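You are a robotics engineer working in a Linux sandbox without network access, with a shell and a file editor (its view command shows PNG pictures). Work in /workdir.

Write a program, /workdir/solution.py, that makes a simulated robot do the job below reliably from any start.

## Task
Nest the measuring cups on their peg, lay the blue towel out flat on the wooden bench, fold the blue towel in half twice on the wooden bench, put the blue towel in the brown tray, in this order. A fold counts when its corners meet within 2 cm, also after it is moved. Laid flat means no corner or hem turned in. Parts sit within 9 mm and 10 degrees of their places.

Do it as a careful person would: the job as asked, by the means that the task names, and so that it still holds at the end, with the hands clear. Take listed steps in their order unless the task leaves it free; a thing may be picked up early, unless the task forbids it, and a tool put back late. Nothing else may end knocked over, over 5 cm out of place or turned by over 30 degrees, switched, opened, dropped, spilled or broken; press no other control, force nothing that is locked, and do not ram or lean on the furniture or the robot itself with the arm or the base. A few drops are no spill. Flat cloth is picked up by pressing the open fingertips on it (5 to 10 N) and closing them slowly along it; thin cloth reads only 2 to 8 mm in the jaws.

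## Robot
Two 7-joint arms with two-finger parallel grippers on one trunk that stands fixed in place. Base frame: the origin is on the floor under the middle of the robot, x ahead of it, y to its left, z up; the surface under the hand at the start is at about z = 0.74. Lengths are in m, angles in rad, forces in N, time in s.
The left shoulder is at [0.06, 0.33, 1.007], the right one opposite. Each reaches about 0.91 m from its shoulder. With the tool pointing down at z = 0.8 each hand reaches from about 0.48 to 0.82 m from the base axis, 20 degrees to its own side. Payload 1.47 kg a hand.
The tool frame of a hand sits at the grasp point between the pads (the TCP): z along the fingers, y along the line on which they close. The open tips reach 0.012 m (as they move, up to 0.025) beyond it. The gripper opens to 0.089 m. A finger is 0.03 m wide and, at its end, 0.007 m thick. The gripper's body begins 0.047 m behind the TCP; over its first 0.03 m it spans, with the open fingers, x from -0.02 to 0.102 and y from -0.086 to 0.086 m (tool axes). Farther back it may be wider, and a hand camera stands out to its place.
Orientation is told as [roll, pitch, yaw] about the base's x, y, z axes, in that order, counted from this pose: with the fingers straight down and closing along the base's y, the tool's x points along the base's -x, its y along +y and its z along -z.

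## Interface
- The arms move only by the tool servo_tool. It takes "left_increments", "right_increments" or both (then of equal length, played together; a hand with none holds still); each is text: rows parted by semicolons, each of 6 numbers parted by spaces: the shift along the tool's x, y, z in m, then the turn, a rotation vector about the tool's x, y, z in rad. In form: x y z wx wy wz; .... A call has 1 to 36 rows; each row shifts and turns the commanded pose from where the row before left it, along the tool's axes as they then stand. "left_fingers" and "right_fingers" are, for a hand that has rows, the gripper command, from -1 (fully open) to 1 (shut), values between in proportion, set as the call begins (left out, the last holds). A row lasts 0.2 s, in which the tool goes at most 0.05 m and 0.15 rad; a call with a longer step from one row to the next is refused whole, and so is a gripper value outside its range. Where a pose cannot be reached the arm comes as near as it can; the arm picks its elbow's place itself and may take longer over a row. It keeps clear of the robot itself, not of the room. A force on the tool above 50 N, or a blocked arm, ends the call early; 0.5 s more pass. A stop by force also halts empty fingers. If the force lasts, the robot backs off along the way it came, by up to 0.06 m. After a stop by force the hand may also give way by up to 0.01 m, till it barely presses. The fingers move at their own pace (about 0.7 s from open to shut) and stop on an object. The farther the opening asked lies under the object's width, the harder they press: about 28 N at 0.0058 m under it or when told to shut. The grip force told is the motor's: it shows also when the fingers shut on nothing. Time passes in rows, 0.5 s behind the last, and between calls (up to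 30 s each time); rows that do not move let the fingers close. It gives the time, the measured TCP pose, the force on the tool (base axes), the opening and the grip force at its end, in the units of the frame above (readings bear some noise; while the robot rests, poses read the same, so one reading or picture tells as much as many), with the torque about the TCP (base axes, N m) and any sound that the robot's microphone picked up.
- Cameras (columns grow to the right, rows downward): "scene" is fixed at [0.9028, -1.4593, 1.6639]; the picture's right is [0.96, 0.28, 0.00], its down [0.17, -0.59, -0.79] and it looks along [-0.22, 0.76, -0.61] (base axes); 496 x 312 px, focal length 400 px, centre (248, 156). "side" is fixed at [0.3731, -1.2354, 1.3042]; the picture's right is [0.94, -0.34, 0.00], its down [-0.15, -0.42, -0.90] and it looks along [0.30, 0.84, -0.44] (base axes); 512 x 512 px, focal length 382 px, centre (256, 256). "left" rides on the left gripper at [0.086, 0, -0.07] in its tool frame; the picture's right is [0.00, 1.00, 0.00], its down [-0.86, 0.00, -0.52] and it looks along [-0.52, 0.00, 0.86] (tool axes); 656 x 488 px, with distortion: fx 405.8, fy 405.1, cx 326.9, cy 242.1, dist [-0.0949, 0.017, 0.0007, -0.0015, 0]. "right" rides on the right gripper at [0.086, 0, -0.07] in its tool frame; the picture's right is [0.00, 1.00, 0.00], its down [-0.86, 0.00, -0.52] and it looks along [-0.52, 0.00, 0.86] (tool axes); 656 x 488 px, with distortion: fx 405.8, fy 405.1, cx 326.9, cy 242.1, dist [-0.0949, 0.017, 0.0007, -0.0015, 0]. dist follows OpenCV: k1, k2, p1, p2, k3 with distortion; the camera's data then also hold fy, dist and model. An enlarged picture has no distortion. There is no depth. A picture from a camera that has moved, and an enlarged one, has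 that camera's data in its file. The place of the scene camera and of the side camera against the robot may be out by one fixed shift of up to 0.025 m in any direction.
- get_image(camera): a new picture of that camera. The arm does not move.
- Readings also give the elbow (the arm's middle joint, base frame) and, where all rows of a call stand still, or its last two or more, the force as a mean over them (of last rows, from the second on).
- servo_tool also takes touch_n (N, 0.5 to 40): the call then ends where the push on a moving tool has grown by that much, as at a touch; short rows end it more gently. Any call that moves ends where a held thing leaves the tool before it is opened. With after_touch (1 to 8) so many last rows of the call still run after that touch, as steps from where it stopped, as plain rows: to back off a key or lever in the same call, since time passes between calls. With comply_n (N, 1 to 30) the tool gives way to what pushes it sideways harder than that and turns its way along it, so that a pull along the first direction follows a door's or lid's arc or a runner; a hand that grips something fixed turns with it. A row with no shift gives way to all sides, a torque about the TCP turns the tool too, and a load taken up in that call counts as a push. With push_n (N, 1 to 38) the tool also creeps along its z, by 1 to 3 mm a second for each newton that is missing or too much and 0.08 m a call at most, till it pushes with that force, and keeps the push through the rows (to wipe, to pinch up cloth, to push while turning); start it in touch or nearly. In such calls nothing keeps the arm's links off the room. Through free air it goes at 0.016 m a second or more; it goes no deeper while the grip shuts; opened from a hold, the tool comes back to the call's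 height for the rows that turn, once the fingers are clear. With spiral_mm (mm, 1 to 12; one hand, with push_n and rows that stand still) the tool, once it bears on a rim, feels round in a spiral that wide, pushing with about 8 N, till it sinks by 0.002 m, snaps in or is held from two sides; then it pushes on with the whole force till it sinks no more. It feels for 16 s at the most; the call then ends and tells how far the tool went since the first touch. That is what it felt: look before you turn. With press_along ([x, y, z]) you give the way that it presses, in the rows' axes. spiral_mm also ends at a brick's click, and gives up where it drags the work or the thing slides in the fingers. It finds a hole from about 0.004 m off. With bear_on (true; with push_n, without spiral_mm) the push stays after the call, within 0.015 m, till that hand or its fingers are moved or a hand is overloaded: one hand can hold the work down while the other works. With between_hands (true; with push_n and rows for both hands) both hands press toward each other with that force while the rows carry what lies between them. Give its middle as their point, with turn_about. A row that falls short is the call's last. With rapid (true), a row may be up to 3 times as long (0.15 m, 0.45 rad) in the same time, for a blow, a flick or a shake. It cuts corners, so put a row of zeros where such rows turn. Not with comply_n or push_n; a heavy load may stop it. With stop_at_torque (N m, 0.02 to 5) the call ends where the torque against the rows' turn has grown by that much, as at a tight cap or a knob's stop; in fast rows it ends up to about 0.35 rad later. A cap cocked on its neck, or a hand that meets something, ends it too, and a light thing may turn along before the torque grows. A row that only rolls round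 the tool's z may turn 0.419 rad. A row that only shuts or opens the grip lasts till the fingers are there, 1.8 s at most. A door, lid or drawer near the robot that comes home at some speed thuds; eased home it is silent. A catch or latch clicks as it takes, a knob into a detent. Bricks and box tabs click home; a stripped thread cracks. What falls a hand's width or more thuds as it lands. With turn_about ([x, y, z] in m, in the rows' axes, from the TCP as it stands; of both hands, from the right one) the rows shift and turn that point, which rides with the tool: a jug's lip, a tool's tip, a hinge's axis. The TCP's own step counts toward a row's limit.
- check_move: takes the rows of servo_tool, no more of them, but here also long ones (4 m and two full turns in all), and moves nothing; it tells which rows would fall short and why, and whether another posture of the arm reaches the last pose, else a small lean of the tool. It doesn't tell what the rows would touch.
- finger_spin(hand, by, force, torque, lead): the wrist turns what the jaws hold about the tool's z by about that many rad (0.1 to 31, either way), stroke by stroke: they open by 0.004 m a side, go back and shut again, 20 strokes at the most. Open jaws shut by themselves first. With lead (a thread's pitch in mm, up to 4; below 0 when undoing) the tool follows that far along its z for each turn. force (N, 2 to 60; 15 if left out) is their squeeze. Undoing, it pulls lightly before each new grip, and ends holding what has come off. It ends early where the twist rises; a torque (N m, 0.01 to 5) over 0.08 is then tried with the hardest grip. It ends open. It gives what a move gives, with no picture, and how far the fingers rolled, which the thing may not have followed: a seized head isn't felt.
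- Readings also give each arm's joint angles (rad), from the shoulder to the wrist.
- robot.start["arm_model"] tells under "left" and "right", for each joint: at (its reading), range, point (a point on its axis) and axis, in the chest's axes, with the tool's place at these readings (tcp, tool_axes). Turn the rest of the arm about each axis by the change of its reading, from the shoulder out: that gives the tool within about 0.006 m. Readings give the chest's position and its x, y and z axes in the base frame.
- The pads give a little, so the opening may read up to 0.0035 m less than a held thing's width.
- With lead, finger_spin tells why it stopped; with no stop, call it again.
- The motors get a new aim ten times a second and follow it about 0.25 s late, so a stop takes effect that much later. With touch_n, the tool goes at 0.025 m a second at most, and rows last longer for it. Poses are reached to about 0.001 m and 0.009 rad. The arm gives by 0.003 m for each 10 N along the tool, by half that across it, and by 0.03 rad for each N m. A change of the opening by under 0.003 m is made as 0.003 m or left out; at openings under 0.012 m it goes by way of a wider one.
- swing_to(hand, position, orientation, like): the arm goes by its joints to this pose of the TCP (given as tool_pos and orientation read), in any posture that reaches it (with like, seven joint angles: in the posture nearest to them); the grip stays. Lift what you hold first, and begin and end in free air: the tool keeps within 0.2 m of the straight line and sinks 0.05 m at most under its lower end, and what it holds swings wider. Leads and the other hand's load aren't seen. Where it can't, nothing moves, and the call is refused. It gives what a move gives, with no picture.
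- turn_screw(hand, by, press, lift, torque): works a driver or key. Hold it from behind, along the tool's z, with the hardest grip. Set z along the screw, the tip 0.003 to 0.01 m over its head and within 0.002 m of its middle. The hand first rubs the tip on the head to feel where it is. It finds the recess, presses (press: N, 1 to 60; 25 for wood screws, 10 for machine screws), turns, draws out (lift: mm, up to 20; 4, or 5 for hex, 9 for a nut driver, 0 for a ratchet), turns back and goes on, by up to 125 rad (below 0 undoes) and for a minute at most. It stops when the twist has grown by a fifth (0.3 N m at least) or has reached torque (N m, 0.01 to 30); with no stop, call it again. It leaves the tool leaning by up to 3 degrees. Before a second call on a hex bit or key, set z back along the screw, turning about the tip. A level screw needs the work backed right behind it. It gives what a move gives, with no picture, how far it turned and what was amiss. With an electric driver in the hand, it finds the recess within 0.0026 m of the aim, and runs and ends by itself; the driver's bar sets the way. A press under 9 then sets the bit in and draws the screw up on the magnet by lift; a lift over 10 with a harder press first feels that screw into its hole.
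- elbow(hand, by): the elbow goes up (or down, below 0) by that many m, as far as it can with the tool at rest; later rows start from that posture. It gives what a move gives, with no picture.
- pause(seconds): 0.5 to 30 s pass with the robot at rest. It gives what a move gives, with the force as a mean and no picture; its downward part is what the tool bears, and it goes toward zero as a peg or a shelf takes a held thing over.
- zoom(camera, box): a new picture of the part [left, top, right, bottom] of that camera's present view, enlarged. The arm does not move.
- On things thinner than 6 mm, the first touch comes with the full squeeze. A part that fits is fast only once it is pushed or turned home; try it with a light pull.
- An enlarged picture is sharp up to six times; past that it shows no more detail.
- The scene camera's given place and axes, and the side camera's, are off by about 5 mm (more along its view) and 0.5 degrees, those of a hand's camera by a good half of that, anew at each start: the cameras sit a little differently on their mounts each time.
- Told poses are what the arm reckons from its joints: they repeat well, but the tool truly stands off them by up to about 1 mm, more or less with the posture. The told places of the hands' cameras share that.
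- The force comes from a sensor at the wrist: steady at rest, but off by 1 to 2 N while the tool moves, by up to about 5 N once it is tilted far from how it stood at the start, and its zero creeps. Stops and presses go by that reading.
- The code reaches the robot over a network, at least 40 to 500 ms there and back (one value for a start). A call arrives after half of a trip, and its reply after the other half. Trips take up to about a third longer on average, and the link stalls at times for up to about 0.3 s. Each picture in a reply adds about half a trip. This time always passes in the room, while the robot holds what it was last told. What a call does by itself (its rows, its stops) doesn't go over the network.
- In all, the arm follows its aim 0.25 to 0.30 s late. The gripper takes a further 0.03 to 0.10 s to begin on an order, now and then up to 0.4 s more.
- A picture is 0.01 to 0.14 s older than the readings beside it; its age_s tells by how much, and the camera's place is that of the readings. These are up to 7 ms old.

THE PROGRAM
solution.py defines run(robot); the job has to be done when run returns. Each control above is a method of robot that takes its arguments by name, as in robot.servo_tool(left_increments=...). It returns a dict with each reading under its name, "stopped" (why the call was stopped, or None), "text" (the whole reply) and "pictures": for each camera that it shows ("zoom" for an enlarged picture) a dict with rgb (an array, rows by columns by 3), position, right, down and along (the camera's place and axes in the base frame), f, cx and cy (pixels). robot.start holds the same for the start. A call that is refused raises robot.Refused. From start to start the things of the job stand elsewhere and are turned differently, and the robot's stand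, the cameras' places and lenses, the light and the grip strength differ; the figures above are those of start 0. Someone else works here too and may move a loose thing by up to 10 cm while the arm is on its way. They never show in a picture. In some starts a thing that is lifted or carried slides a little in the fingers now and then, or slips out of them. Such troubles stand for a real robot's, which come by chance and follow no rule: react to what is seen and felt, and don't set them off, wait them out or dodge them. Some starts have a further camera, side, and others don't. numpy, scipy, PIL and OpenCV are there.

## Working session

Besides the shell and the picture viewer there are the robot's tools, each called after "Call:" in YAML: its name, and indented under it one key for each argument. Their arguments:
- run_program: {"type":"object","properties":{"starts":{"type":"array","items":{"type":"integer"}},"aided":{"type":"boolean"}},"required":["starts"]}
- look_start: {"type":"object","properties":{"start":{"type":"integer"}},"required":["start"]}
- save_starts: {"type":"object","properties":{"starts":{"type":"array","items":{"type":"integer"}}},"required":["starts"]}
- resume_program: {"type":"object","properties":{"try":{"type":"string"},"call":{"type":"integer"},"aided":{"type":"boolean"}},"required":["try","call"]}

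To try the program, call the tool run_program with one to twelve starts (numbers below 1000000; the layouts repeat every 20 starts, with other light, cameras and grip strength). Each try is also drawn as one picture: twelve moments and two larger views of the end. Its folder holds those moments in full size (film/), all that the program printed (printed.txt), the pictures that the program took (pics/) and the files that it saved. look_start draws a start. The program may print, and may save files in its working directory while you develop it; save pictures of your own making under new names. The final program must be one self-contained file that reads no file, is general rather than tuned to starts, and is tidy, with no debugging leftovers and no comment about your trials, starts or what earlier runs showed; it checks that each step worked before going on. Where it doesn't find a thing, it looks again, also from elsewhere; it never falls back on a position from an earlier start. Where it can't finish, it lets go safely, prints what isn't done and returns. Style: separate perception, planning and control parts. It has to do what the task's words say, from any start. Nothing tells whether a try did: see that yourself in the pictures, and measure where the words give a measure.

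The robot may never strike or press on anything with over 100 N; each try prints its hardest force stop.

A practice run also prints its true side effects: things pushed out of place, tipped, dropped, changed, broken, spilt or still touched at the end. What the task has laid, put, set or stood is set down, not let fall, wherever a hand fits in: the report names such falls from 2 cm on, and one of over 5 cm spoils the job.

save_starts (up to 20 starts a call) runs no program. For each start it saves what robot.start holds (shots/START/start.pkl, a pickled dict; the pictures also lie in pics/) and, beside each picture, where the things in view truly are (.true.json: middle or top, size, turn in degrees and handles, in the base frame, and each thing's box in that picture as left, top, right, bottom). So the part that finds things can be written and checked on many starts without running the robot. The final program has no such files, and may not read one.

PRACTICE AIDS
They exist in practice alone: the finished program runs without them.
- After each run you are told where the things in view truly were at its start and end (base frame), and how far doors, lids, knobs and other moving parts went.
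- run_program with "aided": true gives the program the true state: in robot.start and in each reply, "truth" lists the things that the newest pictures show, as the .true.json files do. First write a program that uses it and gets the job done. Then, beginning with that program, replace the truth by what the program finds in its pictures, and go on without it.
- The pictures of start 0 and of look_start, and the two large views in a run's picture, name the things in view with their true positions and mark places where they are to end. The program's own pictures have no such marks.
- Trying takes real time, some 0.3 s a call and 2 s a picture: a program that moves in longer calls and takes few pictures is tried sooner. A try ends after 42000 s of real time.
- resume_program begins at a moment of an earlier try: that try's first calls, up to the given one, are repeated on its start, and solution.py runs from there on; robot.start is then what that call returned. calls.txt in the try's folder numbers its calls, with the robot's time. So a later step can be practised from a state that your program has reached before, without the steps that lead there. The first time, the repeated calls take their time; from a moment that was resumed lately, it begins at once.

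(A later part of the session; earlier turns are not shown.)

```bash
cd /workdir && cat src/44*
```

```text
# ----------------------------------------------------------------------------
# Planning: the towel
# ----------------------------------------------------------------------------
STYLE = dict(slant=1, flap=0.025, side_flap=0.025, iron=True, shake=False)  # DBG
PINCH = 0.046  # the jaws gather so much cloth
HANG = 0.52  # the height from which the towel hangs clear of the bench
BRUSH = 0.09  # so far the hanging ends are brushed over the bench before a fold is laid
SHUT_TIPS = np.array([0.0, 0.0, tip_reach(0.0)])


class Scene:
    """What stands around the towel, and the free lane between the tray and the cups."""

    def __init__(self, edge, tray, board, cups):
        self.edge, self.tray, self.board, self.cups = edge, tray, board, cups
        self.parts = [part for cup in cups for part in cup.parts()]
        beside = np.concatenate([board.border()] + [(part[:, None] + circle(0.015, 0.0, count=4)).reshape(-1, 3)[::3, :2]
                                                    for part in self.parts])
        self.obstacles = np.r_[tray.border(), beside]
        self.lane = (tray.corners()[:, 1].max() + beside[:, 1].min()) / 2
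        self.bed = self.place(Rectangle((max(edge + 0.035, 0.3) + TOWEL_LENGTH / 2, self.lane), 0.0,
                                        (TOWEL_LENGTH, TOWEL_WIDTH)), (-0.3, 0.3))

    def may_be_cloth(self, xy):
        return (xy[..., 0] > self.edge) & (self.board.gap(xy) > 0.004)

    def floor(self, xy):
        """The height over the bench of what bears the cloth at this point."""
        return TRAY_FLOOR * (self.tray.gap(xy) < 0) + BOARD_THICK * (self.board.gap(xy) < 0)

    def room(self, points):
        """The least gap between these points and the tray's rim, the board and the cups."""
        rim = np.maximum(np.abs(self.tray.gap(points) + 0.003) - 0.006, points[:, 2] - BENCH_Z - TRAY_HEIGHT)
        board = np.maximum(self.board.gap(points), points[:, 2] - BENCH_Z - BOARD_THICK)
        return min(gaps.min() for gaps in [rim, board] + [cup_gap(cup, points) - 0.01 for cup in self.cups])

    def place(self, wish, angles, margin=0.035):
        """The rectangle near the wished one, with its heading in this range, that has room around it."""
        shifts = box(np.arange(-0.04, 0.13, 0.01), np.arange(-0.15, 0.15, 0.005), (0.0,))[:, :2]
        best = (np.inf, wish)
        for angle in np.linspace(*angles, 13):
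            turned = Rectangle(wish.middle, angle, wish.size)
            room = np.minimum(turned.gap(self.obstacles - shifts[:, None]).min(1),
                              turned.corners()[:, 0].min() + shifts[:, 0] - self.edge)
            costs = (8 * np.maximum(margin - room, 0) + 20 * np.maximum(0.012 - room, 0) + np.abs(shifts) @ [1.0, 0.2]
                     + 0.2 * abs(angle - wish.angle))
            if costs.min() < best[0]:
                best = costs.min(), Rectangle(wish.middle + shifts[costs.argmin()], angle, wish.size)
        return best[1]


def overhead(model, target, distance):
    """A viewpoint over a point of the bench from which the picture runs along the lane."""
    across = np.array([0.0, -model.side])
    for lean in np.arange(0.0, 0.9, 0.1):
        axes = tool_axes(heading(-across), 0.37 * across + lean * direction(model.azimuth(target)))
        pose = viewpoint(axes, at_height(target, BENCH_Z), distance * (1 - 0.15 * lean))
        if model.strain(pose) < 0.95:
            break
    return pose


def tips_pose(xy, height, camera, lean=(0.0, 0.0), opening=0.0):
    """The pose with the middle of the fingertips so high over a point of the bench and the camera to that side."""
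    axes = tool_axes(heading(-np.asarray(camera)), lean)
    return Pose(at_height(xy, BENCH_Z + height) - tip_reach(opening) * axes[:, 2], axes)


def holding_pose(model, xy, height, camera, lean=np.zeros(2)):
    """The like pose of shut fingertips, which leans in or out from the wished lean as reach demands."""
    outward = direction(model.azimuth(xy))
    near = np.linalg.norm(xy - 0.25 * lean - model.shoulder[:2]) < 0.32 and height < 0.26
    best = (np.inf, None)
    for more in np.arange(0.0, -0.9, -0.05) if near else np.arange(0.0, 1.5, 0.05):
        pose = tips_pose(xy, height, camera, lean + more * outward)
        strain = model.strain(pose)
        if strain < best[0] or best[0] == np.inf:
            best = strain, pose
        if strain < 0.96:
            break
    return best[1]


class Hold:
    """A spot at which the jaws close along way, on an edge that runs on along; the cloth lies inward of that edge.

    At a corner, flap is the length of cloth beyond the outer finger, and depth that of the corner's other edge.
    """

    def __init__(self, spot, way, along, inward, flap=0.0, depth=TOWEL_WIDTH):
        self.spot, self.way, self.along, self.inward, self.flap, self.depth = spot, way, along, inward, flap, depth


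class Pinch:
    """A hand's grip on a hold, with its camera to one side."""

    def __init__(self, hand, hold, camera, opening=PINCH, lean=np.zeros(2), height=0.0):
        self.hand, self.hold, self.opening = hand, hold, opening
        self.pose = tips_pose(hold.spot, height + 0.015 * np.linalg.norm(lean), camera, lean, opening)
        self.turn = heading(camera) - heading(hold.along)

    def carried(self, model, xy, height, along, lean=np.zeros(2)):
        """The hand's pose when it holds the cloth there, with the held edge at this heading."""
        return holding_pose(model, np.asarray(xy), height, direction(along + self.turn), lean)

    def face(self):
        """1 if the cloth must trail away from the robot to lie with the same face up as it was pinched, else -1."""
        return SIDE[self.hand] * np.sign(self.hold.inward @ normal(self.hold.along))


def corner_hold(place, along, inward, depth):
    """A hold across a corner, clear of its tip, which a pinch would dent."""
    way = unit(along + inward)
    return Hold(place + (STYLE['side_flap'] + PINCH / 2) * way, way, along, inward, STYLE['side_flap'], depth)


def hem_hold(corner):
    if STYLE['slant']:
        return corner_hold(corner.place, corner.along, corner.inward, TOWEL_LENGTH)
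    return Hold(corner.at(STYLE['flap'] + PINCH / 2, 0.02), corner.inward, corner.along, corner.inward, STYLE['flap'], TOWEL_LENGTH)


def edge_holds(run, sense, farthest):
    """Holds on a traced outline, each with its drawback: the longer and straighter the way to it, the better."""
    for distance in np.arange(farthest, 0.17, -0.03):
        end = np.argmax(np.linalg.norm(run[:-8] - run[0], axis=1) > distance)
        if end:
            bend = np.abs((run[:end + 8] - run[0]) @ normal(unit(run[end] - run[0]))).max()
            along = unit(run[end - 12] - run[end + 7])
            inward = -sense * normal(along)
            yield 12 * max(bend - 0.008, 0.0) - distance, Hold(run[end] + 0.02 * inward, along, along, inward)


def hold_pairs(towel):
    """The pairs of holds by which the towel may be spread, the most promising first.

    Two corners of a hem lay it flat. A corner and a spot on one of its edges bring the other edge to light.
    """
    hems = Quad(towel).hems() if towel.area > 0.88 * TOWEL_LENGTH * TOWEL_WIDTH else []
    hems = order_pairs(hems)  # DBG
    pairs = [(-1.0, [hem_hold(corner) for corner in pair]) for pair in hems + list(hem_pairs(towel.corners))]
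    for corner in towel.corners:
        for run, sense in towel.traces(corner.place):
            on_hem = (run[20] - run[0]) @ (corner.along - corner.inward) > 0
            first = (corner_hold(corner.place, corner.along, corner.inward, TOWEL_LENGTH) if on_hem else
                     corner_hold(corner.place, corner.inward, corner.along, TOWEL_WIDTH))
            pairs += [(drawback + 0.35 * on_hem + 8 * corner.gap, [first, second])
                      for drawback, second in edge_holds(run, sense, 0.3 if on_hem else 0.27)]
    for rank, (point, way) in enumerate(towel.tips[:5]):
        for run, sense in towel.traces(point):
            along = unit(run[25] - run[0])
            first = Hold(point + (0.02 + PINCH / 2) * way, way, along, sense * normal(along))
            pairs += [(drawback + 0.8 + 0.05 * rank, [first, second]) for drawback, second in edge_holds(run, sense, 0.3)]
    for drawback, pair in pairs: pair[0].drawback = drawback  # DBG
    return [pair for _, pair in sorted(pairs, key=lambda pair: pair[0])]


def pinches(model, hand, scene, hold):
    """The ways in which a hand can take a hold, the easiest first."""
    ridge, options = normal(hold.way), []
    outward = ridge * np.sign(ridge @ direction(model.azimuth(hold.spot)))
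    for camera in (ridge, -ridge):
        for lean in (0.0, 0.15, -0.15, 0.3, -0.3, 0.45):
            pinch = Pinch(hand, hold, camera, PINCH, lean * outward, scene.floor(hold.spot))
            strain = model.strain(pinch.pose)
            if strain < 0.97:
                tips = pinch.pose.apply([[0, 0.03, 0], [0, -0.03, 0]])
                points = pinch.pose.moved(0.004 * UP).apply(hand_points(PINCH))
                if scene.room(points) > 0.002 and tips[:, 0].min() > scene.edge - 0.005:
                    options.append((max(strain, 0.6) + 2 * abs(lean), pinch))
                break
    return [pinch for _, pinch in sorted(options, key=lambda option: option[0])]


def station(models, pair, xy, height, span, across, lean=np.zeros(2)):
    """Poses for two hands that hold an edge straight across a point, the left hand at that heading from it."""
    return {pinch.hand: pinch.carried(models[pinch.hand], xy + SIDE[pinch.hand] * span / 2 * direction(across), height,
                                      heading(-SIDE[pinch.hand] * direction(across)), lean) for pinch in pair}


def trails_away(pair):
    """1 if the cloth is to trail from the hands away from the robot, -1 if toward it."""
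    return 1 if sum(pinch.face() * (1 + pinch.hold.flap) for pinch in pair) > 0 else -1


def plan_bed(scene, pair, span):
    """Where the cloth is laid; if one corner is held, so that both hands reach the edge which comes to light."""
    corners = [pinch.hand for pinch in pair if pinch.hold.flap]
    if len(corners) == 2:
        return scene.bed
    angle, depth = -0.22 * (corners == ["right"]), max(pinch.hold.depth for pinch in pair)
    return scene.place(Rectangle((0.335 + 0.45 * depth, scene.lane), angle, (depth, span + 0.1)), (angle, angle))


def plan_lift(models, scene, pair):
    """Poses by which two pinches are lifted and brought across the lane with no twist in the edge; None if too tight."""
    left, right = (pinch.hold.spot for pinch in pair)
    middle, span, across = (left + right) / 2, np.linalg.norm(left - right), heading(left - right)
    goal = np.array([0.55 if trails_away(pair) > 0 else 0.38, scene.bed.middle[1]])
    swing = wrap(heading(scene.bed.axes[1]) - across)
    stations, wrists = [{pinch.hand: pinch.pose for pinch in pair}], []
    for share, rise in ((0.0, 0.22), (0.3, 0.45), (0.65, 0.75), (1.0, 1.0)):
        line = direction(across + share * swing) * (span - share * max(span - 0.26, 0.0))
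        stations.append({})
        for pinch in pair:
            side, along = SIDE[pinch.hand], heading(pinch.hold.along)
            along += share * (swing + wrap(heading(side * (right - left)) - along))
            stations[-1][pinch.hand] = pinch.carried(models[pinch.hand], middle + share * (goal - middle) + side * line / 2,
                                                     rise * HANG, along)
    for poses in stations:
        if clearance(models, poses) < 0.012 or max(models[hand].strain(poses[hand]) for hand in HANDS) > 1.05:
            return None
        wrists.append([models[hand].posture(poses[hand])[6] for hand in HANDS])
    return stations[1:] if np.abs(np.diff(wrists, axis=0)).max() < np.pi else None


def plan_spread(models, scene, holds):
    """Pinches for the left and the right hand on two holds and the poses by which they lift them; or None."""
    for left, right in sorted((holds, holds[::-1]), key=lambda pair: pair[1].spot[1] - pair[0].spot[1]):
        if left.spot[1] > right.spot[1] - 0.08:
            for pair in product(pinches(models["left"], "left", scene, left), pinches(models["right"], "right", scene, right)):
                lift = plan_lift(models, scene, pair)
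                if lift:
                    return pair, lift
    return None


def plan_trail(scene):
    """Points and heights along which one hand draws the hanging towel out in the lane."""
    return [(np.array([x, scene.lane]), height) for x, height in ((0.3, 0.56), (0.33, 0.5), (0.48, 0.36), (0.72, 0.05))]


def plan_laying(start, end, drop, height):
    """Points and heights by which hanging cloth is laid down; it first touches at a flat slant."""
    return [(start, HANG - 0.03)] + [(start + along * (end - start), height + (1 - down) * (drop - height))
                                     for along, down in ((0.06, 0.0), (0.3, 0.2), (0.7, 0.66), (1.0, 1.0))]


def plan_doubling(tail, way, drop):
    """Points and heights by which doubled cloth is brushed over the bench and laid out from its tail."""
    return [(tail + (share * (drop + BRUSH) - BRUSH) * way, height) for share, height in
            ((0.0, drop + 0.03), (0.05, drop + 0.01), (0.5, drop - 0.045), (0.85, 0.035), (1.0, 0.014))]


def plan_drag(spot, way, tray):
    """Points, heights and headings by which the folded towel is drawn, fold first, over the rim into the tray."""
    into = -tray.axes[1]
    end = tray.middle + (TOWEL_WIDTH / 4 - 0.02) * into
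    lead = np.linalg.norm(end - spot) / 3
    handles = np.array([spot, spot + 0.7 * lead * way, end - 1.6 * lead * into, end])
    t = np.linspace(0, 1, 13)[:, None]
    points = np.hstack([(1 - t) ** 3, 3 * t * (1 - t) ** 2, 3 * t * t * (1 - t), t ** 3]) @ handles
    past_rim = tray.size[1] / 2 - tray.local(points)[:, 1]
    heights = np.interp(past_rim, (-0.12, -0.04, 0.03, 0.12, past_rim[-1]), (0.03, STYLE.get('lift', 0.085), STYLE.get('lift', 0.085), 0.045, 0.024))
    turned = np.interp(t[:, 0], (0.0, 0.6), (0.0, wrap(heading(into) - heading(way))))
    return list(zip(points, heights, heading(way) + turned))[1:]
```

```bash
cd /workdir && cat src/70* && cat dev/run_t4.py
```

```text
# ----------------------------------------------------------------------------
# Control: handling cloth
# ----------------------------------------------------------------------------
class ClothHands:
    """Looks at the towel, pinches it and carries it; held tells which hand has which pinch."""

    def __init__(self, arms, eyes, scene):
        self.arms, self.eyes, self.scene, self.models = arms, eyes, scene, arms.model
        self.held = {}

    def free(self):
        return [hand for hand in ("right", "left") if hand not in self.held]

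    def tips(self, hand):
        return self.arms.pose(hand).apply(SHUT_TIPS)

    def span(self):
        return float(np.linalg.norm(self.tips("left") - self.tips("right")))

    def lift_clear(self, hands):
        lifts = {hand: 0.9 - self.arms.place(hand)[2] for hand in hands if self.arms.place(hand)[2] < 0.89}
        if lifts:
            self.arms.shift({hand: lift * UP for hand, lift in lifts.items()})

    def view(self, target, distance):
        """A view from over a point of the bench, by a hand that is free."""
        free = self.free()
        self.lift_clear(free)
        goals = {hand: rest_pose(hand) for hand in free}
        goals[free[0]] = overhead(self.models[free[0]], target, distance)
        self.arms.reach(goals, {hand: FULL_OPENING for hand in free})
        view = self.eyes.look(free[0])
        view.hide(self.scene.parts)
        return view

    def look(self, target, distance=0.58):
        """A map of the towel about a point; with empty hands, from a second place too if a part is out of sight."""
        views = [self.view(target, distance)]
        towel = TowelMap(views, self.scene)
        if not self.held and towel.found and len(towel.hidden()) > 60:
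            towel = TowelMap(views + [self.view((towel.hidden().mean(0) + towel.middle) / 2, 0.58)], self.scene)
        record(self, towel)  # DBG
        return towel

    def holds(self):
        return all(self.arms.opening(hand) > 0.0007 for hand in self.held)

    def set_on(self, pinches, push):
        """Brings the open fingertips down on the cloth; False if the hands do not get there."""
        openings = {pinch.hand: pinch.opening for pinch in pinches}
        goals = {**{hand: rest_pose(hand) for hand in self.free()},
                 **{pinch.hand: pinch.pose.moved(0.11 * UP) for pinch in pinches}}
        if not self.arms.reach(goals, openings):
            log('  not reached')  # DBG
            return False
        self.arms.follow({pinch.hand: [pinch.pose.moved(0.05 * UP), pinch.pose.moved(0.008 * UP)] for pinch in pinches}, speed=0.12)
        self.arms.grip(openings, rows=4, push_n=push)
        self.held.update({pinch.hand: pinch for pinch in pinches})
        return True

    def pinch(self, pinches, push=7):
        """Pinches the cloth with one hand or two; True if every hand has some."""
        if not self.set_on(pinches, push):
            return False
        self.arms.grip({pinch.hand: 0.0 for pinch in pinches}, rows=4, push_n=push)
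        self.arms.shift({pinch.hand: 0.012 * UP for pinch in pinches}, speed=0.1)
        log('  PINCH', {pinch.hand: self.arms.opening(pinch.hand) for pinch in pinches})  # DBG
        return self.holds()

    def unpinch(self, shifts):
        """Presses the hands on the bench and opens them as they shift, which draws the pinched ridges flat."""
        arms = self.arms
        arms.shift({hand: (BENCH_Z + 0.004 - self.tips(hand)[2]) * UP for hand in shifts}, speed=0.08)
        arms.grip({hand: 0.0 for hand in shifts}, rows=2, push_n=6)
        if any(np.any(shift) for shift in shifts.values()):
            arms.shift({hand: at_height(shift, 0.0) for hand, shift in shifts.items()}, speed=0.06, push_n=6)
        for share in (0.45, 0.8, 1.1):
            openings = {hand: min(share * self.held[hand].opening, FULL_OPENING) for hand in shifts}
            follow = {hand: at_height(unit(shifts[hand]) * (openings[hand] - arms.opening(hand)) / 2,
                                      tip_reach(openings[hand]) - tip_reach(arms.opening(hand))) for hand in shifts}
            arms.shift(follow, speed=0.04, openings=openings, push_n=6)
        self.lift_clear(shifts)
        self.held = {hand: pinch for hand, pinch in self.held.items() if hand not in shifts}

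    def let_go(self, *hands, opening=0.05):
        """Opens these hands, or all that hold, and lifts them."""
        hands = hands or list(self.held)
        if hands:
            self.arms.grip({hand: opening for hand in hands})
            self.lift_clear(hands)
        self.held = {hand: pinch for hand, pinch in self.held.items() if hand not in hands}

    def run_through(self, stations, **options):
        """Carries the cloth through these poses; True if the hands still have it."""
        self.arms.follow({hand: [station[hand] for station in stations] for hand in stations[0]}, **options)
        return self.holds()

    def stretch(self, longest):
        """Draws the towel taut between the hands; gives the span."""
        apart = unit(self.tips("left") - self.tips("right"))
        self.arms.shift({hand: SIDE[hand] * apart * (longest - self.span()) / 2 for hand in HANDS}, speed=0.025, touch_n=3)
        log('  SPAN', round(self.span(), 3), 'of', round(longest, 3), self.arms.force('left'), self.arms.force('right'))  # DBG
        self.arms.robot.towel()  # DBG
        return self.span()


# ----------------------------------------------------------------------------
# Control: laying the towel flat
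# ----------------------------------------------------------------------------
class Spreading:
    """Lifts the towel by two spots of an edge and lays it down the lane; each go shows more, the last a whole hem."""

    def __init__(self, hands):
        self.hands, self.scene, self.models = hands, hands.scene, hands.models

    def step(self, towel):
        """One go at the towel."""
        t = time.time()  # DBG
        plan = next(filter(None, (plan_spread(self.models, self.scene, holds) for holds in hold_pairs(towel)[:30])), None)
        tell_plan(self, towel, plan, time.time() - t)  # DBG
        if plan:
            self.spread(*plan)
        else:
            self.trail(towel)
        self.hands.let_go()

    def trail(self, towel):
        """Hangs the towel from one hand and draws it out in the lane."""
        hands = self.hands
        holds = [Hold(point + (0.02 + PINCH / 2) * way, way, way, way) for point, way in towel.tips]
        holds += [Hold(towel.middle, way, way, way) for way in np.eye(2)]
        pinch = next((pinch for hold in holds for hand in (HANDS if hold.spot[1] > -0.05 else HANDS[::-1])
                      for pinch in pinches(self.models[hand], hand, self.scene, hold)), None)
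        log('ACTION trail', pinch and truth_of(hands, pinch.hold.spot))  # DBG
        if pinch and hands.pinch([pinch]):
            way = [{pinch.hand: holding_pose(self.models[pinch.hand], *point, (0.0, -SIDE[pinch.hand]))}
                   for point in plan_trail(self.scene)]
            hands.arms.shift({pinch.hand: 0.2 * UP})
            hands.arms.travel(way[0])
            hands.arms.pause(1.0)
            hands.run_through(way[1:], speed=0.2)

    def spread(self, pair, lift):
        hands = self.hands
        if not (hands.pinch(pair) and hands.run_through(lift)):
            return
        span = hands.stretch(TOWEL_WIDTH - 0.005) - 0.002
        shake(self)  # DBG
        inset = (STYLE['flap'] + PINCH / 2) if not STYLE['slant'] and all(p.hold.flap for p in pair) else 0.035
        bed, flap = plan_bed(self.scene, pair, span), max(pinch.hold.flap for pinch in pair)
        body, depth = trails_away(pair) * bed.axes[0], bed.size[0]
        way = plan_laying(bed.middle + (depth / 2 + 0.03) * body, bed.middle - (depth / 2 - inset) * body,
                          depth - inset, max(flap + 0.008, 0.03))
        if hands.holds() and hands.run_through([station(self.models, pair, *point, span, heading(bed.axes[1])) for point in way],
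                                               speed=0.2):
            close_shots(hands, 'laid')  # DBG
            self.land([pinch for pinch in pair if STYLE['iron'] and pinch.hold.flap and pinch.face() * body[0] > 0], body, bed.axes[1])
        self.last = body  # DBG

    def land(self, neat, body, across):
        """Sweeps the flaps of these pinches out on the bench, so that none is turned in, and undoes the pinches."""
        hands, sweeps = self.hands, {}
        for pinch in neat:
            hold, inward = pinch.hold, -SIDE[pinch.hand] * across
            sweeps[pinch.hand] = (hold.flap + 0.006) * ((hold.way @ hold.along) * inward + (hold.way @ hold.inward) * body)
        others = [hand for hand in hands.held if hand not in sweeps]
        if others:
            hands.let_go(*others)
        if sweeps:
            hands.arms.shift({hand: at_height(sweep, BENCH_Z + 0.005 - hands.tips(hand)[2]) for hand, sweep in sweeps.items()}, speed=0.06)
            hands.unpinch({hand: -sweep - 0.006 * unit(sweep) for hand, sweep in sweeps.items()})


# ----------------------------------------------------------------------------
# Control: folding the towel and putting it away
# ----------------------------------------------------------------------------
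class Folding:
    """Folds the towel by lifting it along its middle and laying it down doubled; then draws it into the tray."""

    INSET = 0.02

    def __init__(self, hands):
        self.hands, self.scene, self.models = hands, hands.scene, hands.models

    def first(self, quad):
        zone = self.scene.place(Rectangle((0.52, self.scene.lane), 0.3, (TOWEL_LENGTH / 2 + BRUSH, TOWEL_WIDTH)), (0.0, 0.4))
        if not self.lift(quad.middles[[0, 2]], (1, 1), (0.0015, 0.0015), *STYLE['fold1']):
            return quad.middle
        return self.lay(zone.at([-BRUSH / 2, 0.0]), -zone.axes[0], TOWEL_LENGTH / 2)

    def second(self, quad):
        zone = self.scene.place(Rectangle((0.43, 0.0), 0.45, (TOWEL_LENGTH / 2, TOWEL_WIDTH / 2 + BRUSH)), (0.2, 0.6), 0.02)
        if not self.lift(quad.middles[[3, 1]], (-1, 1), (0.0034, 0.0015), *STYLE['fold2']):
            return quad.middle
        return self.lay(zone.at([0.0, -BRUSH / 2]), -zone.axes[1], TOWEL_WIDTH / 2)

    def lift(self, ends, sides, least, opening, push):
        """Pinches the line between two ends, the left hand's first; undoes that unless each hand has all layers."""
        hands, line, pair = self.hands, unit(ends[0] - ends[1]), []
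        for hand, end, side in zip(HANDS, ends, sides):
            along = -SIDE[hand] * line
            pair.append(Pinch(hand, Hold(end + self.INSET * along, normal(along), along, normal(along)), side * along, opening))
        log('ACTION fold', opening, push)  # DBG
        if hands.pinch(pair, push) and all(thick < hands.arms.opening(hand) < 0.009 for hand, thick in zip(HANDS, least)):
            return True
        if hands.held:
            hands.unpinch({hand: np.zeros(2) for hand in HANDS})
        return False

    def lay(self, middle, way, length):
        """Lifts the pinched towel and lays it down doubled this way, so long about this middle."""
        hands, pair = self.hands, list(self.hands.held.values())
        drop, span = length - pair[0].opening / 2, hands.span() - 0.002
        across = heading(normal(way) * np.sign(normal(way) @ pair[1].hold.along))
        stations = [station(self.models, pair, *point, span, across, -0.35 * way)
                    for point in plan_doubling(middle - length / 2 * way, way, drop)]
        hands.arms.shift({hand: (drop - 0.03) * UP for hand in HANDS}, speed=0.12)
        if hands.run_through(stations[:1], speed=0.12):
            hands.arms.pause(1.0)
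            hands.arms.robot.towel()  # DBG
            hands.run_through(stations[1:], speed=0.1)
            hands.arms.robot.towel()  # DBG
            hands.arms.grip({hand: 0.04 for hand in HANDS})
            hands.arms.shift({hand: at_height(0.035 * way, 0.01) for hand in HANDS}, speed=0.08)
        hands.let_go(opening=0.04)
        return middle

    def put_away(self, quad):
        """Scoops up the middle of the last fold and draws the towel after it."""
        hands, arms, tray = self.hands, self.hands.arms, self.scene.tray
        edge = unit(quad.corners[3] - quad.corners[2])
        way = -normal(edge)
        spot = quad.middles[2] - 0.0075 * way
        pinch = Pinch("right", Hold(spot, -way, way, -way), edge, 0.045, -0.22 * way, 0.002)
        log('ACTION carry', spot, way)  # DBG
        if hands.set_on([pinch], 5):
            for opening in (0.03, 0.016, 0.0):
                follow = arms.aim["right"].moved(at_height(-way * (arms.opening("right") - opening) / 2, 0.0))
                arms.follow({"right": [follow] * (1 if opening else 3)}, openings={"right": opening}, push_n=5)
            arms.shift({"right": 0.02 * UP}, speed=0.1)
            log('  PINCH', arms.opening('right'))  # DBG
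            if arms.opening("right") > 0.003:
                path = plan_drag(hands.tips("right")[:2], way, tray)
                hands.run_through([{"right": pinch.carried(self.models["right"], xy, height, angle, -0.3 * direction(angle))}
                                   for xy, height, angle in path], speed=0.08)
                hands.arms.robot.towel()  # DBG
                arms.grip({"right": 0.03})
                arms.shift({"right": at_height(-0.012 * tray.axes[1], 0.015)}, speed=0.08)
        hands.let_go(opening=0.03)
        return tray.middle
STYLES = [dict(slant=1, flap=0.025, side_flap=0.025, iron=True), dict(slant=0, flap=0.022, side_flap=0.02, iron=True),
          dict(slant=0, flap=0.045, side_flap=0.02, iron=True), dict(slant=1, flap=0.012, side_flap=0.012, iron=True)]
FOLD2 = [(0.044, 10), (0.084, 10), (0.064, 10)]
LAST = [None]
def order_pairs(pairs):
    return sorted(pairs, key=lambda p: -p[0].place[0] * LAST[0][0]) if LAST[0] is not None and all(c.gap < 0.018 for p in pairs for c in p) else pairs
def close_shots(hands, tag): pass
def shake(job):
    arms = job.hands.arms
    if STYLE['shake']:
        rows = {h: [np.r_[arms.aim[h].axes.T @ (z * UP), 0, 0, 0] for z in (-0.1, 0.1, -0.1, 0.1, -0.1, 0.1, 0, 0, 0)] for h in HANDS}
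        arms._servo(rows, {}, dict(rapid=True)); log('  SHAKEN'); arms.robot.towel()
def is_flat(q): return q.matches(TOWEL_LENGTH, TOWEL_WIDTH, 0.011, 0.02) and q.gaps.max() < 0.012
def corner_errors(r, q):
    t = r.thing('towel')
    if t:
        K = np.array(t['own_corners']); k = np.linalg.norm(K[:, None, :2] - q.corners, axis=2).argmin(1); inward = np.sign(q.middle - q.corners[k])
        log('  CORNERS', np.round(np.c_[(K[:, :2] - q.corners[k]) * inward, K[:, 2] - 0.741] * 1000).astype(int).tolist(), 'near', [int(x) for x in np.flatnonzero(K[:, 0] < q.middle[0])])
def run(robot):
    r, arms, eyes, hands = setup(robot, type(robot).__name__ != 'Fake')
    spreading, folding, t0, n, bed = Spreading(hands), Folding(hands), r.t, start_no(), hands.scene.bed
    STYLE.update(STYLES[n % 4], shake=n % 3 != 0, fold1=(0.046, 8)); log('STYLE', STYLE)
    opened = 0
    for k in range(99):
        towel = hands.look(bed.middle)
        if not towel.found: return log('LOST')
        q = Quad(towel); big = towel.area > 0.9 * 0.1512; opened += big
        if big: corner_errors(r, q); log('RESULT flat', is_flat(q), 'look', NLOOK[0], 't', r.t - t0)
        if r.t > t0 + 420 or is_flat(q) and opened > 1: break
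        if k == 0 and n % 8 >= 4: spreading.trail(towel); hands.let_go()
        else: spreading.step(towel); LAST[0] = getattr(spreading, 'last', None)
    FOLDED[0] = 1; tries = 0
    while r.t < t0 + 600 and towel.found and tries < 8:
        q = Quad(towel); STYLE['fold2'] = FOLD2[(n // 4 + tries) % 3]
        tag, step = (('fold1', folding.first) if towel.area > 0.135 else ('fold2', folding.second) if 0.065 < towel.area < 0.09 else
                     ('tray', folding.put_away) if 0.034 < towel.area < 0.048 and hands.scene.tray.gap(towel.middle) > 0 else (None, None))
        if not tag: break
        tries += tag != 'fold1'
        towel = hands.look(step(q), 0.58 if tag == 'fold1' else 0.45); fold_errors(r, tag)
```

```bash
cd /workdir && cat src/37* && cat src/50* && cat src/40*
```

```text
# ----------------------------------------------------------------------------
# Perception: the towel
# ----------------------------------------------------------------------------
TOWEL_LENGTH, TOWEL_WIDTH, CLOTH_Z = 0.45, 0.336, BENCH_Z + 0.002
BLUE, PALE, BARE = range(3)
# The stripes run along the short edges; these are the bands on both sides of each of the two hems.
HEM_BANDS = {"blue": [(-0.015, 0.0, BARE), (0.0, 0.019, BLUE), (0.019, 0.041, PALE), (0.041, 0.063, PALE)],
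             "white": [(-0.015, 0.0, BARE), (0.0, 0.021, PALE), (0.021, 0.0435, BLUE), (0.0435, 0.064, PALE)]}
SURE = 0.72  # the score from which a corner counts as recognised


class Corner:
    """A corner of the towel, with the ways along its long edge and along its hem, and how well it shows.

    Its place is where the two edges would meet; gap tells how much of the tip is curled or turned in.
    """

    def __init__(self, place, inward, along, hem=None, score=0.0, gap=0.0):
        self.place, self.inward, self.along, self.hem, self.score, self.gap = place, inward, along, hem, score, gap

    def at(self, inward, along):
        return self.place + inward * self.inward + along * self.along


@lru_cache(maxsize=None)
def corner_patches(hem):
    """The patches of one colour along both edges of a corner, short of its tip, as (points, colour)."""
    def patch(inward, along):
        return np.dstack(np.meshgrid(np.linspace(*inward, 4), np.linspace(*along, 4))).reshape(-1, 2)

    patches = [(patch((near + 0.003, far - 0.003), along), colour) for near, far, colour in HEM_BANDS[hem]
               for along in ((0.04, 0.06), (0.07, 0.095))]
    patches += [(patch((0.047, 0.06), (0.002, 0.016)), PALE), (patch((0.035, 0.06), (-0.012, -0.002)), BARE),
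                (patch((-0.012, 0.025), (-0.015, -0.006)), BARE)]
    return np.array([points for points, _ in patches]), np.array([colour for _, colour in patches])


class TowelMap:
    """The towel seen from above: the colours of the bench's cells and the towel's outline among them."""

    def __init__(self, views, scene):
        self.grid, self.views = Grid(0.002, (0.16, -0.76), (1.04, 0.5)), views
        blue, pale, count = self.grid.likeness(views, CLOTH_Z, ("blue",), ("white", "grey"))
        self.seen, possible = count > 0, scene.may_be_cloth(self.grid.xy)
        blue, pale = blue * possible, pale * possible
        self.colours = np.dstack([blue, pale, np.clip(self.seen - blue - pale, 0, 1)]).astype(np.float32)
        cloth = cv2.morphologyEx((blue + pale > 0.5).astype(np.uint8), cv2.MORPH_OPEN, np.ones((3, 3), np.uint8))
        _, labels = cv2.connectedComponents(cloth)
        stripes = np.bincount(labels.ravel(), ((blue > 0.6) & (cloth > 0)).ravel())
        self.found = stripes.max() * self.grid.step ** 2 > 0.0008
        self.mask = np.zeros_like(cloth)
        if self.found:
            contour = max(cv2.findContours((labels == stripes.argmax()).astype(np.uint8), cv2.RETR_EXTERNAL,
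                                           cv2.CHAIN_APPROX_NONE)[0], key=len)
            cv2.fillPoly(self.mask, [contour], 1)
            self.outline = self.grid.points(contour[:, 0])
            self.points = self.grid.xy[self.mask > 0]
            self.middle, self.area = self.points.mean(0), len(self.points) * self.grid.step ** 2

    def colours_at(self, points):
        cells = self.grid.cells(points)
        return sample(self.colours, cells.reshape(len(cells), -1, 2)).reshape(cells.shape[:-1] + (3,))

    def gap_to(self, point):
        return float(np.linalg.norm(self.outline - point, axis=1).min())

    def chord(self, start, end):
        """The length of the cloth on the line through two points."""
        way = unit(end - start)
        points = start + np.arange(-0.04, (end - start) @ way + 0.04, 0.001)[:, None] * way
        return 0.001 * float(sample(self.mask.astype(np.float32), self.grid.cells(points)[None]).sum())

    @cached_property
    def tips(self):
        """The points at which the outline juts out, the sharpest first, each with the way into the cloth."""
        radius, tips = 0.025, []
        near = [self.points[np.linalg.norm(self.points - point, axis=1) < radius] for point in self.outline[::2]]
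        shares = np.array([len(points) for points in near]) * self.grid.step ** 2 / (np.pi * radius ** 2)
        for k in np.argsort(shares):
            point = self.outline[2 * k]
            if shares[k] < 0.46 and all(np.linalg.norm(point - other) > radius for other, _ in tips):
                tips.append((point, unit(near[k].mean(0) - point)))
        return tips

    def match_corner(self, guess, hem, reach, twist):
        """The corner with this hem that shows best within reach and twist of a guess."""
        patches, colours = corner_patches(hem)
        shifts = np.dstack(np.meshgrid(*[np.linspace(-reach, reach, 7)] * 2)).reshape(-1, 2)
        frames = np.array([[guess.inward, guess.along] @ turn(-angle * UP)[:2, :2]
                           for angle in np.linspace(-twist, twist, 11)])
        points = guess.place + shifts[:, None, None, None] + (patches @ frames[:, None])
        shown = self.colours_at(points.reshape((-1,) + points.shape[2:])).mean(2)[:, np.arange(len(colours)), colours]
        best = (shown.mean(1) + 0.3 * shown.min(1)).argmax()
        place = guess.place + shifts[best // len(frames)]
        return Corner(place, *frames[best % len(frames)], hem, float(shown[best].min()), self.gap_to(place))

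    @cached_property
    def corners(self):
        """The corners that are recognised at the tips of the outline, the best first."""
        found, corners = [], []
        for point, way in self.tips:
            edges = unit(way + normal(way)), unit(way - normal(way))
            for order, hem in product((1, -1), HEM_BANDS):
                corner = Corner(point - 0.006 * way, *edges[::order])
                for reach, twist in ((0.024, 0.55), (0.008, 0.12), (0.003, 0.04)):
                    corner = self.match_corner(corner, hem, reach, twist)
                found.append(corner)
        for corner in sorted(found, key=lambda corner: 8 * corner.gap - corner.score):
            sure = corner.score > (SURE if corner.gap < 0.018 else 0.93) and corner.gap < 0.026
            if sure and all(np.linalg.norm(corner.place - other.place) > 0.035 for other in corners):
                corners.append(corner)
        return corners

    def traces(self, point):
        """The outline from near a point on, in both senses, each with 1 if the cloth lies to its left, else -1."""
        run = np.roll(self.outline, -np.linalg.norm(self.outline - point, axis=1).argmin(), 0)
        sense = np.sign(cv2.contourArea(run.astype(np.float32), oriented=True))
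        return (run, sense), (run[::-1], -sense)

    def hidden(self):
        """The points of the outline beyond which the views show nothing."""
        beside = cv2.dilate((~self.seen).astype(np.uint8), np.ones((9, 9), np.uint8))
        return self.grid.xy[(beside > 0) & (self.mask > 0)]


class Quad:
    """The four straight edges that fit the towel's outline.

    The corners are the far left, near left, near right and far right one; the sides left, near, right and far.
    """

    def __init__(self, towel):
        middle, size, angle = cv2.minAreaRect(towel.outline.astype(np.float32))
        turns = int(np.round(angle / 90))
        frame = Rectangle(middle, np.radians(angle - 90 * turns), np.roll(size, turns))
        local, lines = frame.local(towel.outline), []
        for axis, sign in ((0, 1), (1, 1), (0, -1), (1, -1)):
            edge = (np.abs(local[:, 1 - axis]) < 0.42 * frame.size[1 - axis]) & (sign * local[:, axis] > 0)
            points = towel.outline[edge] if edge.sum() > 5 else towel.outline
            line = cv2.fitLine(points.astype(np.float32), cv2.DIST_L1, 0, 1e-4, 1e-3).ravel()
            out = normal(line[:2]) * np.sign(sign * normal(line[:2]) @ frame.axes[axis])
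            lines.append(np.r_[out, out @ line[2:] + towel.grid.step / 2])
        pairs = np.stack([lines, np.roll(lines, -1, 0)], 1)
        self.corners = np.array([np.linalg.lstsq(pair[:, :2], pair[:, 2], rcond=None)[0] for pair in pairs])
        self.sides = np.linalg.norm(self.corners - np.roll(self.corners, -1, 0), axis=1)
        self.middles = (self.corners + np.roll(self.corners, -1, 0)) / 2
        self.middle = self.corners.mean(0)
        self.gaps = np.array([towel.gap_to(corner) for corner in self.corners])
        self.area = towel.area
        self.lengths = [towel.chord(*ends) for ends in np.linspace(self.corners[[0, 1]], self.corners[[3, 2]], 12)[1:-1]]
        self.widths = [towel.chord(*ends) for ends in np.linspace(self.corners[[0, 3]], self.corners[[1, 2]], 12)[1:-1]]

    def matches(self, length, width, under, over):
        """Whether it is a full rectangle of this length (outward from the robot) and width, within these margins."""
        excess = np.r_[np.subtract(self.lengths, length), np.subtract(self.widths, width)]
        return excess.min() > -under and excess.max() < over

    def hems(self):
        """The pairs of corners at the ends of those sides that are as long as a hem, the neatest first."""
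        pairs = []
        for k in np.flatnonzero(np.abs(self.sides - TOWEL_WIDTH) < 0.03):
            ends = [(k, k - 1, (k + 1) % 4), ((k + 1) % 4, (k + 2) % 4, k)]
            pairs.append([Corner(self.corners[at], *(unit(self.corners[other] - self.corners[at]) for other in others),
                                 "any", 1.0, self.gaps[at]) for at, *others in ends])
        return sorted((pair for pair in pairs if max(corner.gap for corner in pair) < 0.026),
                      key=lambda pair: sum(corner.gap for corner in pair))


def hem_pairs(corners):
    """The pairs of corners that may be the two ends of one hem."""
    for first, second in combinations(corners, 2):
        apart = second.place - first.place
        facing = min(first.along @ unit(apart), -second.along @ unit(apart)) > 0.8 and np.linalg.norm(apart) > 0.24
        clear = min(first.score, second.score) > 0.92 and max(first.gap, second.gap) < 0.008
        if first.hem == second.hem and np.linalg.norm(apart) < TOWEL_WIDTH + 0.015 and (facing or clear):
            yield first, second


# ----------------------------------------------------------------------------
# Control: arms and cameras
# ----------------------------------------------------------------------------
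class Arms:
    """Moves the hands along paths given in the base frame.

    Rows count from the commanded pose, which is not told; aim is its estimate from the rows sent and the poses read.
    """

    ROW_SHIFT, ROW_TURN, ROWS = 0.048, 0.145, 36

    def __init__(self, robot):
        self.robot = robot
        self.state = robot.start
        self.model = {hand: Kinematics(robot.start, hand) for hand in HANDS}
        self.aim = {hand: self.pose(hand) for hand in HANDS}

    def pose(self, hand):
        axes = Rotation.from_euler("xyz", self.state[hand + "_orientation"]).as_matrix() @ FINGERS_DOWN
        return Pose(self.state[hand + "_tool_pos"], axes)

    def place(self, hand):
        return np.array(self.state[hand + "_tool_pos"])

    def joints(self, hand):
        return np.array(self.state[hand + "_joint angles"])

    def force(self, hand):
        return np.array(self.state[hand + "_contact_force"])

    def opening(self, hand):
        return self.state[hand + "_opening"]

    def is_at(self, hand, pose):
        return self.pose(hand).distance_to(pose) < 0.006 and self.pose(hand).angle_to(pose) < 0.035

    def _servo(self, rows, openings, options):
        arguments = dict(options)
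        for hand, hand_rows in rows.items():
            arguments[hand + "_increments"] = "; ".join(" ".join(f"{v:.6f}" for v in row) for row in hand_rows)
            if hand in openings:
                arguments[hand + "_fingers"] = float(np.clip(1 - 2 * openings[hand] / FULL_OPENING, -1, 1))
        self.state = self.robot.servo_tool(**arguments)
        for hand, hand_rows in rows.items():
            for row in hand_rows:
                self.aim[hand] = self.aim[hand] * Pose(row[:3], turn(row[3:]))
            diverted = self.state["stopped"] or "push_n" in options or hand + " hand out of reach" in self.state["text"]
            on_course = not diverted and self.is_at(hand, self.aim[hand])
            self.aim[hand] = self.aim[hand].toward(self.pose(hand), 0.6 if on_course else 1.0)
        return not self.state["stopped"]

    def follow(self, paths, speed=0.24, openings=None, **options):
        """Runs the hands together through their lists of poses; False if the robot stopped early."""
        poses = {hand: self.aim[hand] for hand in paths}
        rows = {hand: [] for hand in paths}
        row_shift, row_turn = min(0.2 * speed, self.ROW_SHIFT), min(0.03 + speed, self.ROW_TURN)
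        for goals in zip(*paths.values()):
            legs = {hand: (goal.place - poses[hand].place, turn_vector(poses[hand].axes.T @ goal.axes))
                    for hand, goal in zip(paths, goals)}
            count = max(max(np.linalg.norm(shift) / row_shift, np.linalg.norm(twist) / row_turn)
                        for shift, twist in legs.values())
            count = max(1, int(np.ceil(count - 1e-6)))
            for (hand, (shift, twist)), goal in zip(legs.items(), goals):
                for k in range(count):
                    axes = poses[hand].axes @ turn(twist * k / count)
                    rows[hand].append(np.r_[axes.T @ shift, twist] / count)
                poses[hand] = goal
        total = len(next(iter(rows.values())))
        return all(self._servo({hand: r[first:first + self.ROWS] for hand, r in rows.items()}, openings or {}, options)
                   for first in range(0, total, self.ROWS))

    def move(self, hand, pose, opening=None, **options):
        """A straight move of one hand."""
        return self.follow({hand: [pose]}, openings=None if opening is None else {hand: opening}, **options)

    def shift(self, shifts, **options):
        """Shifts each hand by its vector, keeping its axes."""
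        return self.follow({hand: [self.aim[hand].moved(by)] for hand, by in shifts.items()}, **options)

    def grip(self, openings, rows=1, **options):
        """Sets the fingers while the hands stand still."""
        return self._servo({hand: [np.zeros(6)] * rows for hand in openings}, openings, options)

    def pause(self, seconds):
        self.state = self.robot.pause(seconds=seconds)

    def travel(self, goals, openings=None, speed=0.24):
        """Takes the hands through free air to their poses; True if all arrive."""
        paths = {hand: self.model[hand].route(self.joints(hand), self.aim[hand], goal) for hand, goal in goals.items()}
        self.follow(paths, speed=speed, openings=openings)
        return all(self.is_at(hand, goal) for hand, goal in goals.items())

    def untwist(self, hand):
        """Lifts an empty hand well clear and lets the arm swing back into its natural posture."""
        model = self.model[hand]
        azimuth = SIDE[hand] * max(SIDE[hand] * model.azimuth(self.place(hand)), 0.0)
        pose = Pose(at_height(model.shoulder[:2] + 0.45 * direction(azimuth), 1.05), tool_axes(azimuth + np.pi))
        self.shift({hand: max(0.97 - self.place(hand)[2], 0.0) * UP})
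        try:
            self.state = self.robot.swing_to(hand=hand, position=pose.place.tolist(), like=model.posture(pose).tolist(),
                                             orientation=[0.0, 0.0, float(wrap(azimuth + np.pi))])
        except self.robot.Refused:
            return
        self.aim[hand] = self.pose(hand)

    def reach(self, goals, openings=None):
        """Takes empty hands through free air to their poses, untwisting an arm where that is needed."""
        for again in (False, True):
            for hand, goal in goals.items():
                if not self.is_at(hand, goal) and (again or self.model[hand].is_twisted(self.joints(hand))):
                    self.untwist(hand)
            steps = plan_turns(self.model, {hand: self.joints(hand) for hand in HANDS}, self.aim, goals)
            if all(self.travel(step, openings) for step in steps):
                return True
        return False


class Eyes:
    """Takes pictures with the hands' cameras and keeps what is known about each camera."""

    def __init__(self, arms):
        self.arms, self.mounts, self.wood = arms, {}, {}
        self.tool_in_camera = {hand: told_pose(arms.state["pictures"][hand]).inverse() * arms.pose(hand) for hand in HANDS}

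    def shoot(self, hand):
        """A raw picture, with the hand's pose and the parts of the robot that may show in it."""
        picture = self.arms.robot.get_image(camera=hand)["pictures"][hand]
        tool, other = told_pose(picture) * self.tool_in_camera[hand], OTHER[hand]
        hiding = [tool.apply(part) for part in finger_parts(self.arms.opening(hand))]
        hiding += [self.arms.pose(other).apply(part) for part in hand_parts(self.arms.opening(other))]
        balls = self.arms.model[other].balls(self.arms.joints(other))
        hiding += [ball + ARM_RADIUS * BALL for ball in balls]
        ahead = [part for part in hiding if ((part - picture["position"]) @ picture["along"]).min() > 0.01]
        return picture, tool, ahead

    def calibrate(self, hand, shots):
        """Finds a camera's mount and colour cast from shots with open fingers; gives their views."""
        self.mounts[hand] = Mount([shot[0] for shot in shots], [shot[1] for shot in shots])
        self.wood[hand] = np.median([View(picture, hiding=hiding).wood for picture, _, hiding in shots], 0)
        return [self.view(hand, shot) for shot in shots]

    def view(self, hand, shot):
        view = View(shot[0], self.mounts[hand].pose, self.wood[hand], shot[2])
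        view.tool = shot[1]
        return view

    def look(self, hand):
        return self.view(hand, self.shoot(hand))


# ----------------------------------------------------------------------------
# Planning: reach
# ----------------------------------------------------------------------------
class Kinematics:
    """Forward and inverse kinematics of one arm, from the model that the robot tells."""

    def __init__(self, start, hand):
        model = start["arm_model"][hand]
        chest = np.array(start["chest position"])
        self.side = SIDE[hand]
        self.zero = np.array(model["at"])
        self.limits = np.array(model["range"])
        self.points = np.array(model["point"]) + chest
        self.axes = np.array([unit(a) for a in model["axis"]])
        self.tool = Pose(np.array(model["tcp"]) + chest, np.array(model["tool_axes"]).T)
        self.shoulder = self.points[0]

    def forward(self, joints):
        """The tool's pose, and each joint's place and axis."""
        rot, shift, points, axes = np.eye(3), np.zeros(3), [], []
        for point, axis, angle in zip(self.points, self.axes, joints - self.zero):
            points.append(rot @ point + shift)
            axes.append(rot @ axis)
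            step = turn(axis * angle)
            shift = shift + rot @ (point - step @ point)
            rot = rot @ step
        return Pose(shift, rot) * self.tool, np.array(points), np.array(axes)

    def balls(self, joints):
        """The middles of a chain of balls that stands for the arm, from the shoulder to the flange."""
        tool, points, _ = self.forward(joints)
        chain = [points[0], points[2], points[3], points[4], points[6] - 0.09 * tool.axes[:, 2], points[6]]
        return np.concatenate([np.linspace(a, b, int(np.linalg.norm(b - a) / 0.05) + 2)[1:]
                               for a, b in zip(chain[:-1], chain[1:])])

    def solve(self, pose, seed):
        joints = np.array(seed, float)
        for _ in range(30):
            tool, points, joint_axes = self.forward(joints)
            error = pose.offset_from(tool) * [1, 1, 1, 0.3, 0.3, 0.3]
            if np.linalg.norm(error) < 5e-4:
                return joints
            jacobian = np.r_[np.cross(joint_axes, tool.place - points).T, 0.3 * joint_axes.T]
            step = jacobian.T @ np.linalg.solve(jacobian @ jacobian.T + 1e-4 * np.eye(6), error)
            joints = joints + step * min(1.0, 0.4 / np.abs(step).max())
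            joints[:6] = np.clip(joints[:6], self.limits[:6, 0] + 0.05, self.limits[:6, 1] - 0.05)
        return None

    def azimuth(self, place):
        return heading(place[:2] - self.shoulder[:2])

    def posture(self, pose):
        """Joint angles with the elbow up and the last joint unwound, or None out of reach."""
        seed = np.array([-self.side * self.azimuth(pose.apply([0, 0, -0.25])), 0.2, 0.0, 1.8, 0.0, 1.2, 0.0])
        seed[6] = -self.side * heading(self.forward(seed)[0].axes.T @ pose.axes[:, 0])
        joints = self.solve(pose, seed)
        if joints is not None:
            joints[6] = wrap(joints[6])
        return joints

    def strain(self, pose):
        """How awkward a pose is: under 1 is well in reach, infinite is out of it."""
        joints = self.posture(pose)
        if joints is None:
            return np.inf
        return max(abs(joints[6]) / 2.75, (1.5 - joints[3]) / 0.85, (joints[3] - 1.5) / 1.54)

    def is_twisted(self, joints):
        """Whether the arm has wound itself far from its natural posture."""
        return abs(joints[2]) > 1.2 and abs(joints[1]) > 0.25 or abs(joints[0]) > 2.2

    def route(self, joints, start, goal):
        """Poses along the straight way to a goal, turning the way that keeps the wrist off its stop."""
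        def along(share):
            return Pose(start.place + share * (goal.place - start.place),
                        turn(share * swing) @ start.axes @ turn([0, 0, share * roll]))

        cross = np.cross(start.axes[:, 2], goal.axes[:, 2])
        swing = unit(cross) * np.arctan2(np.linalg.norm(cross), start.axes[:, 2] @ goal.axes[:, 2])
        roll = heading((turn(swing) @ start.axes).T @ goal.axes[:, 0])
        wrist = joints[6]
        for natural in filter(lambda found: found is not None, (self.posture(along(share)) for share in np.linspace(0, 1, 5))):
            wrist += wrap(natural[6] - wrist)
        roll -= self.side * (wrap(wrist) - wrist)
        return [along(share) for share in np.linspace(0, 1, 7)[1:]]


def viewpoint(axes, target, distance):
    """The pose with these axes from which the hand's camera sees a target clear above the fingers."""
    return Pose(target - distance * axes @ CAMERA.axes @ unit([0, -0.17, 1]) - axes @ CAMERA.place, axes)


def plan_view(model, target, distance, around=0.0, lean=0.0):
    """A viewpoint with the camera turned so far around from the far side, leaning outward as reach demands."""
    azimuth = model.azimuth(target)
    for tried in np.arange(lean, 1.25, 0.1):
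        pose = viewpoint(tool_axes(azimuth + np.pi + around, tried * direction(azimuth)), target, distance)
        if model.strain(pose) < 0.95:
            return pose
    return viewpoint(tool_axes(azimuth + np.pi, 0.4 * direction(azimuth)), target, distance)


def rest_pose(hand):
    return Pose([0.36, 0.40 * SIDE[hand], 1.08], tool_axes(np.pi))


def clearance(models, poses):
    """The gap between the two arms with their hands at these poses."""
    def balls(hand):
        joints = models[hand].posture(poses[hand])
        arm = models[hand].balls(joints) if joints is not None else np.zeros((0, 3))
        return np.r_[np.c_[arm, np.full(len(arm), 0.05)], np.c_[poses[hand].apply(HAND_BALLS[:, :3]), HAND_BALLS[:, 3]]]

    left, right = balls("left")[:, None], balls("right")[None]
    return (np.linalg.norm((left - right)[..., :3], axis=-1) - left[..., 3] - right[..., 3]).min()


def plan_turns(models, joints, now, goals):
    """Steps that take the hands to their goals clear of each other: together, in turn, or by way of their rest."""
    def least_gap(steps):
        poses, gaps = dict(now), [0.04]
        for step in steps:
            for stage in zip(*(models[hand].route(joints[hand], poses[hand], goal) for hand, goal in step.items())):
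                poses.update(zip(step, stage))
                gaps.append(clearance(models, poses))
        return min(gaps)

    in_turn = [{hand: goal} for hand, goal in goals.items()]
    best = (-np.inf, None)
    for steps in ([goals], in_turn, in_turn[::-1], [{hand: rest_pose(hand) for hand in goals}, goals]):
        gap = least_gap(steps)
        if gap > best[0] + 0.005:
            best = gap, steps
        if gap > 0.03:
            break
    return best[1]
```

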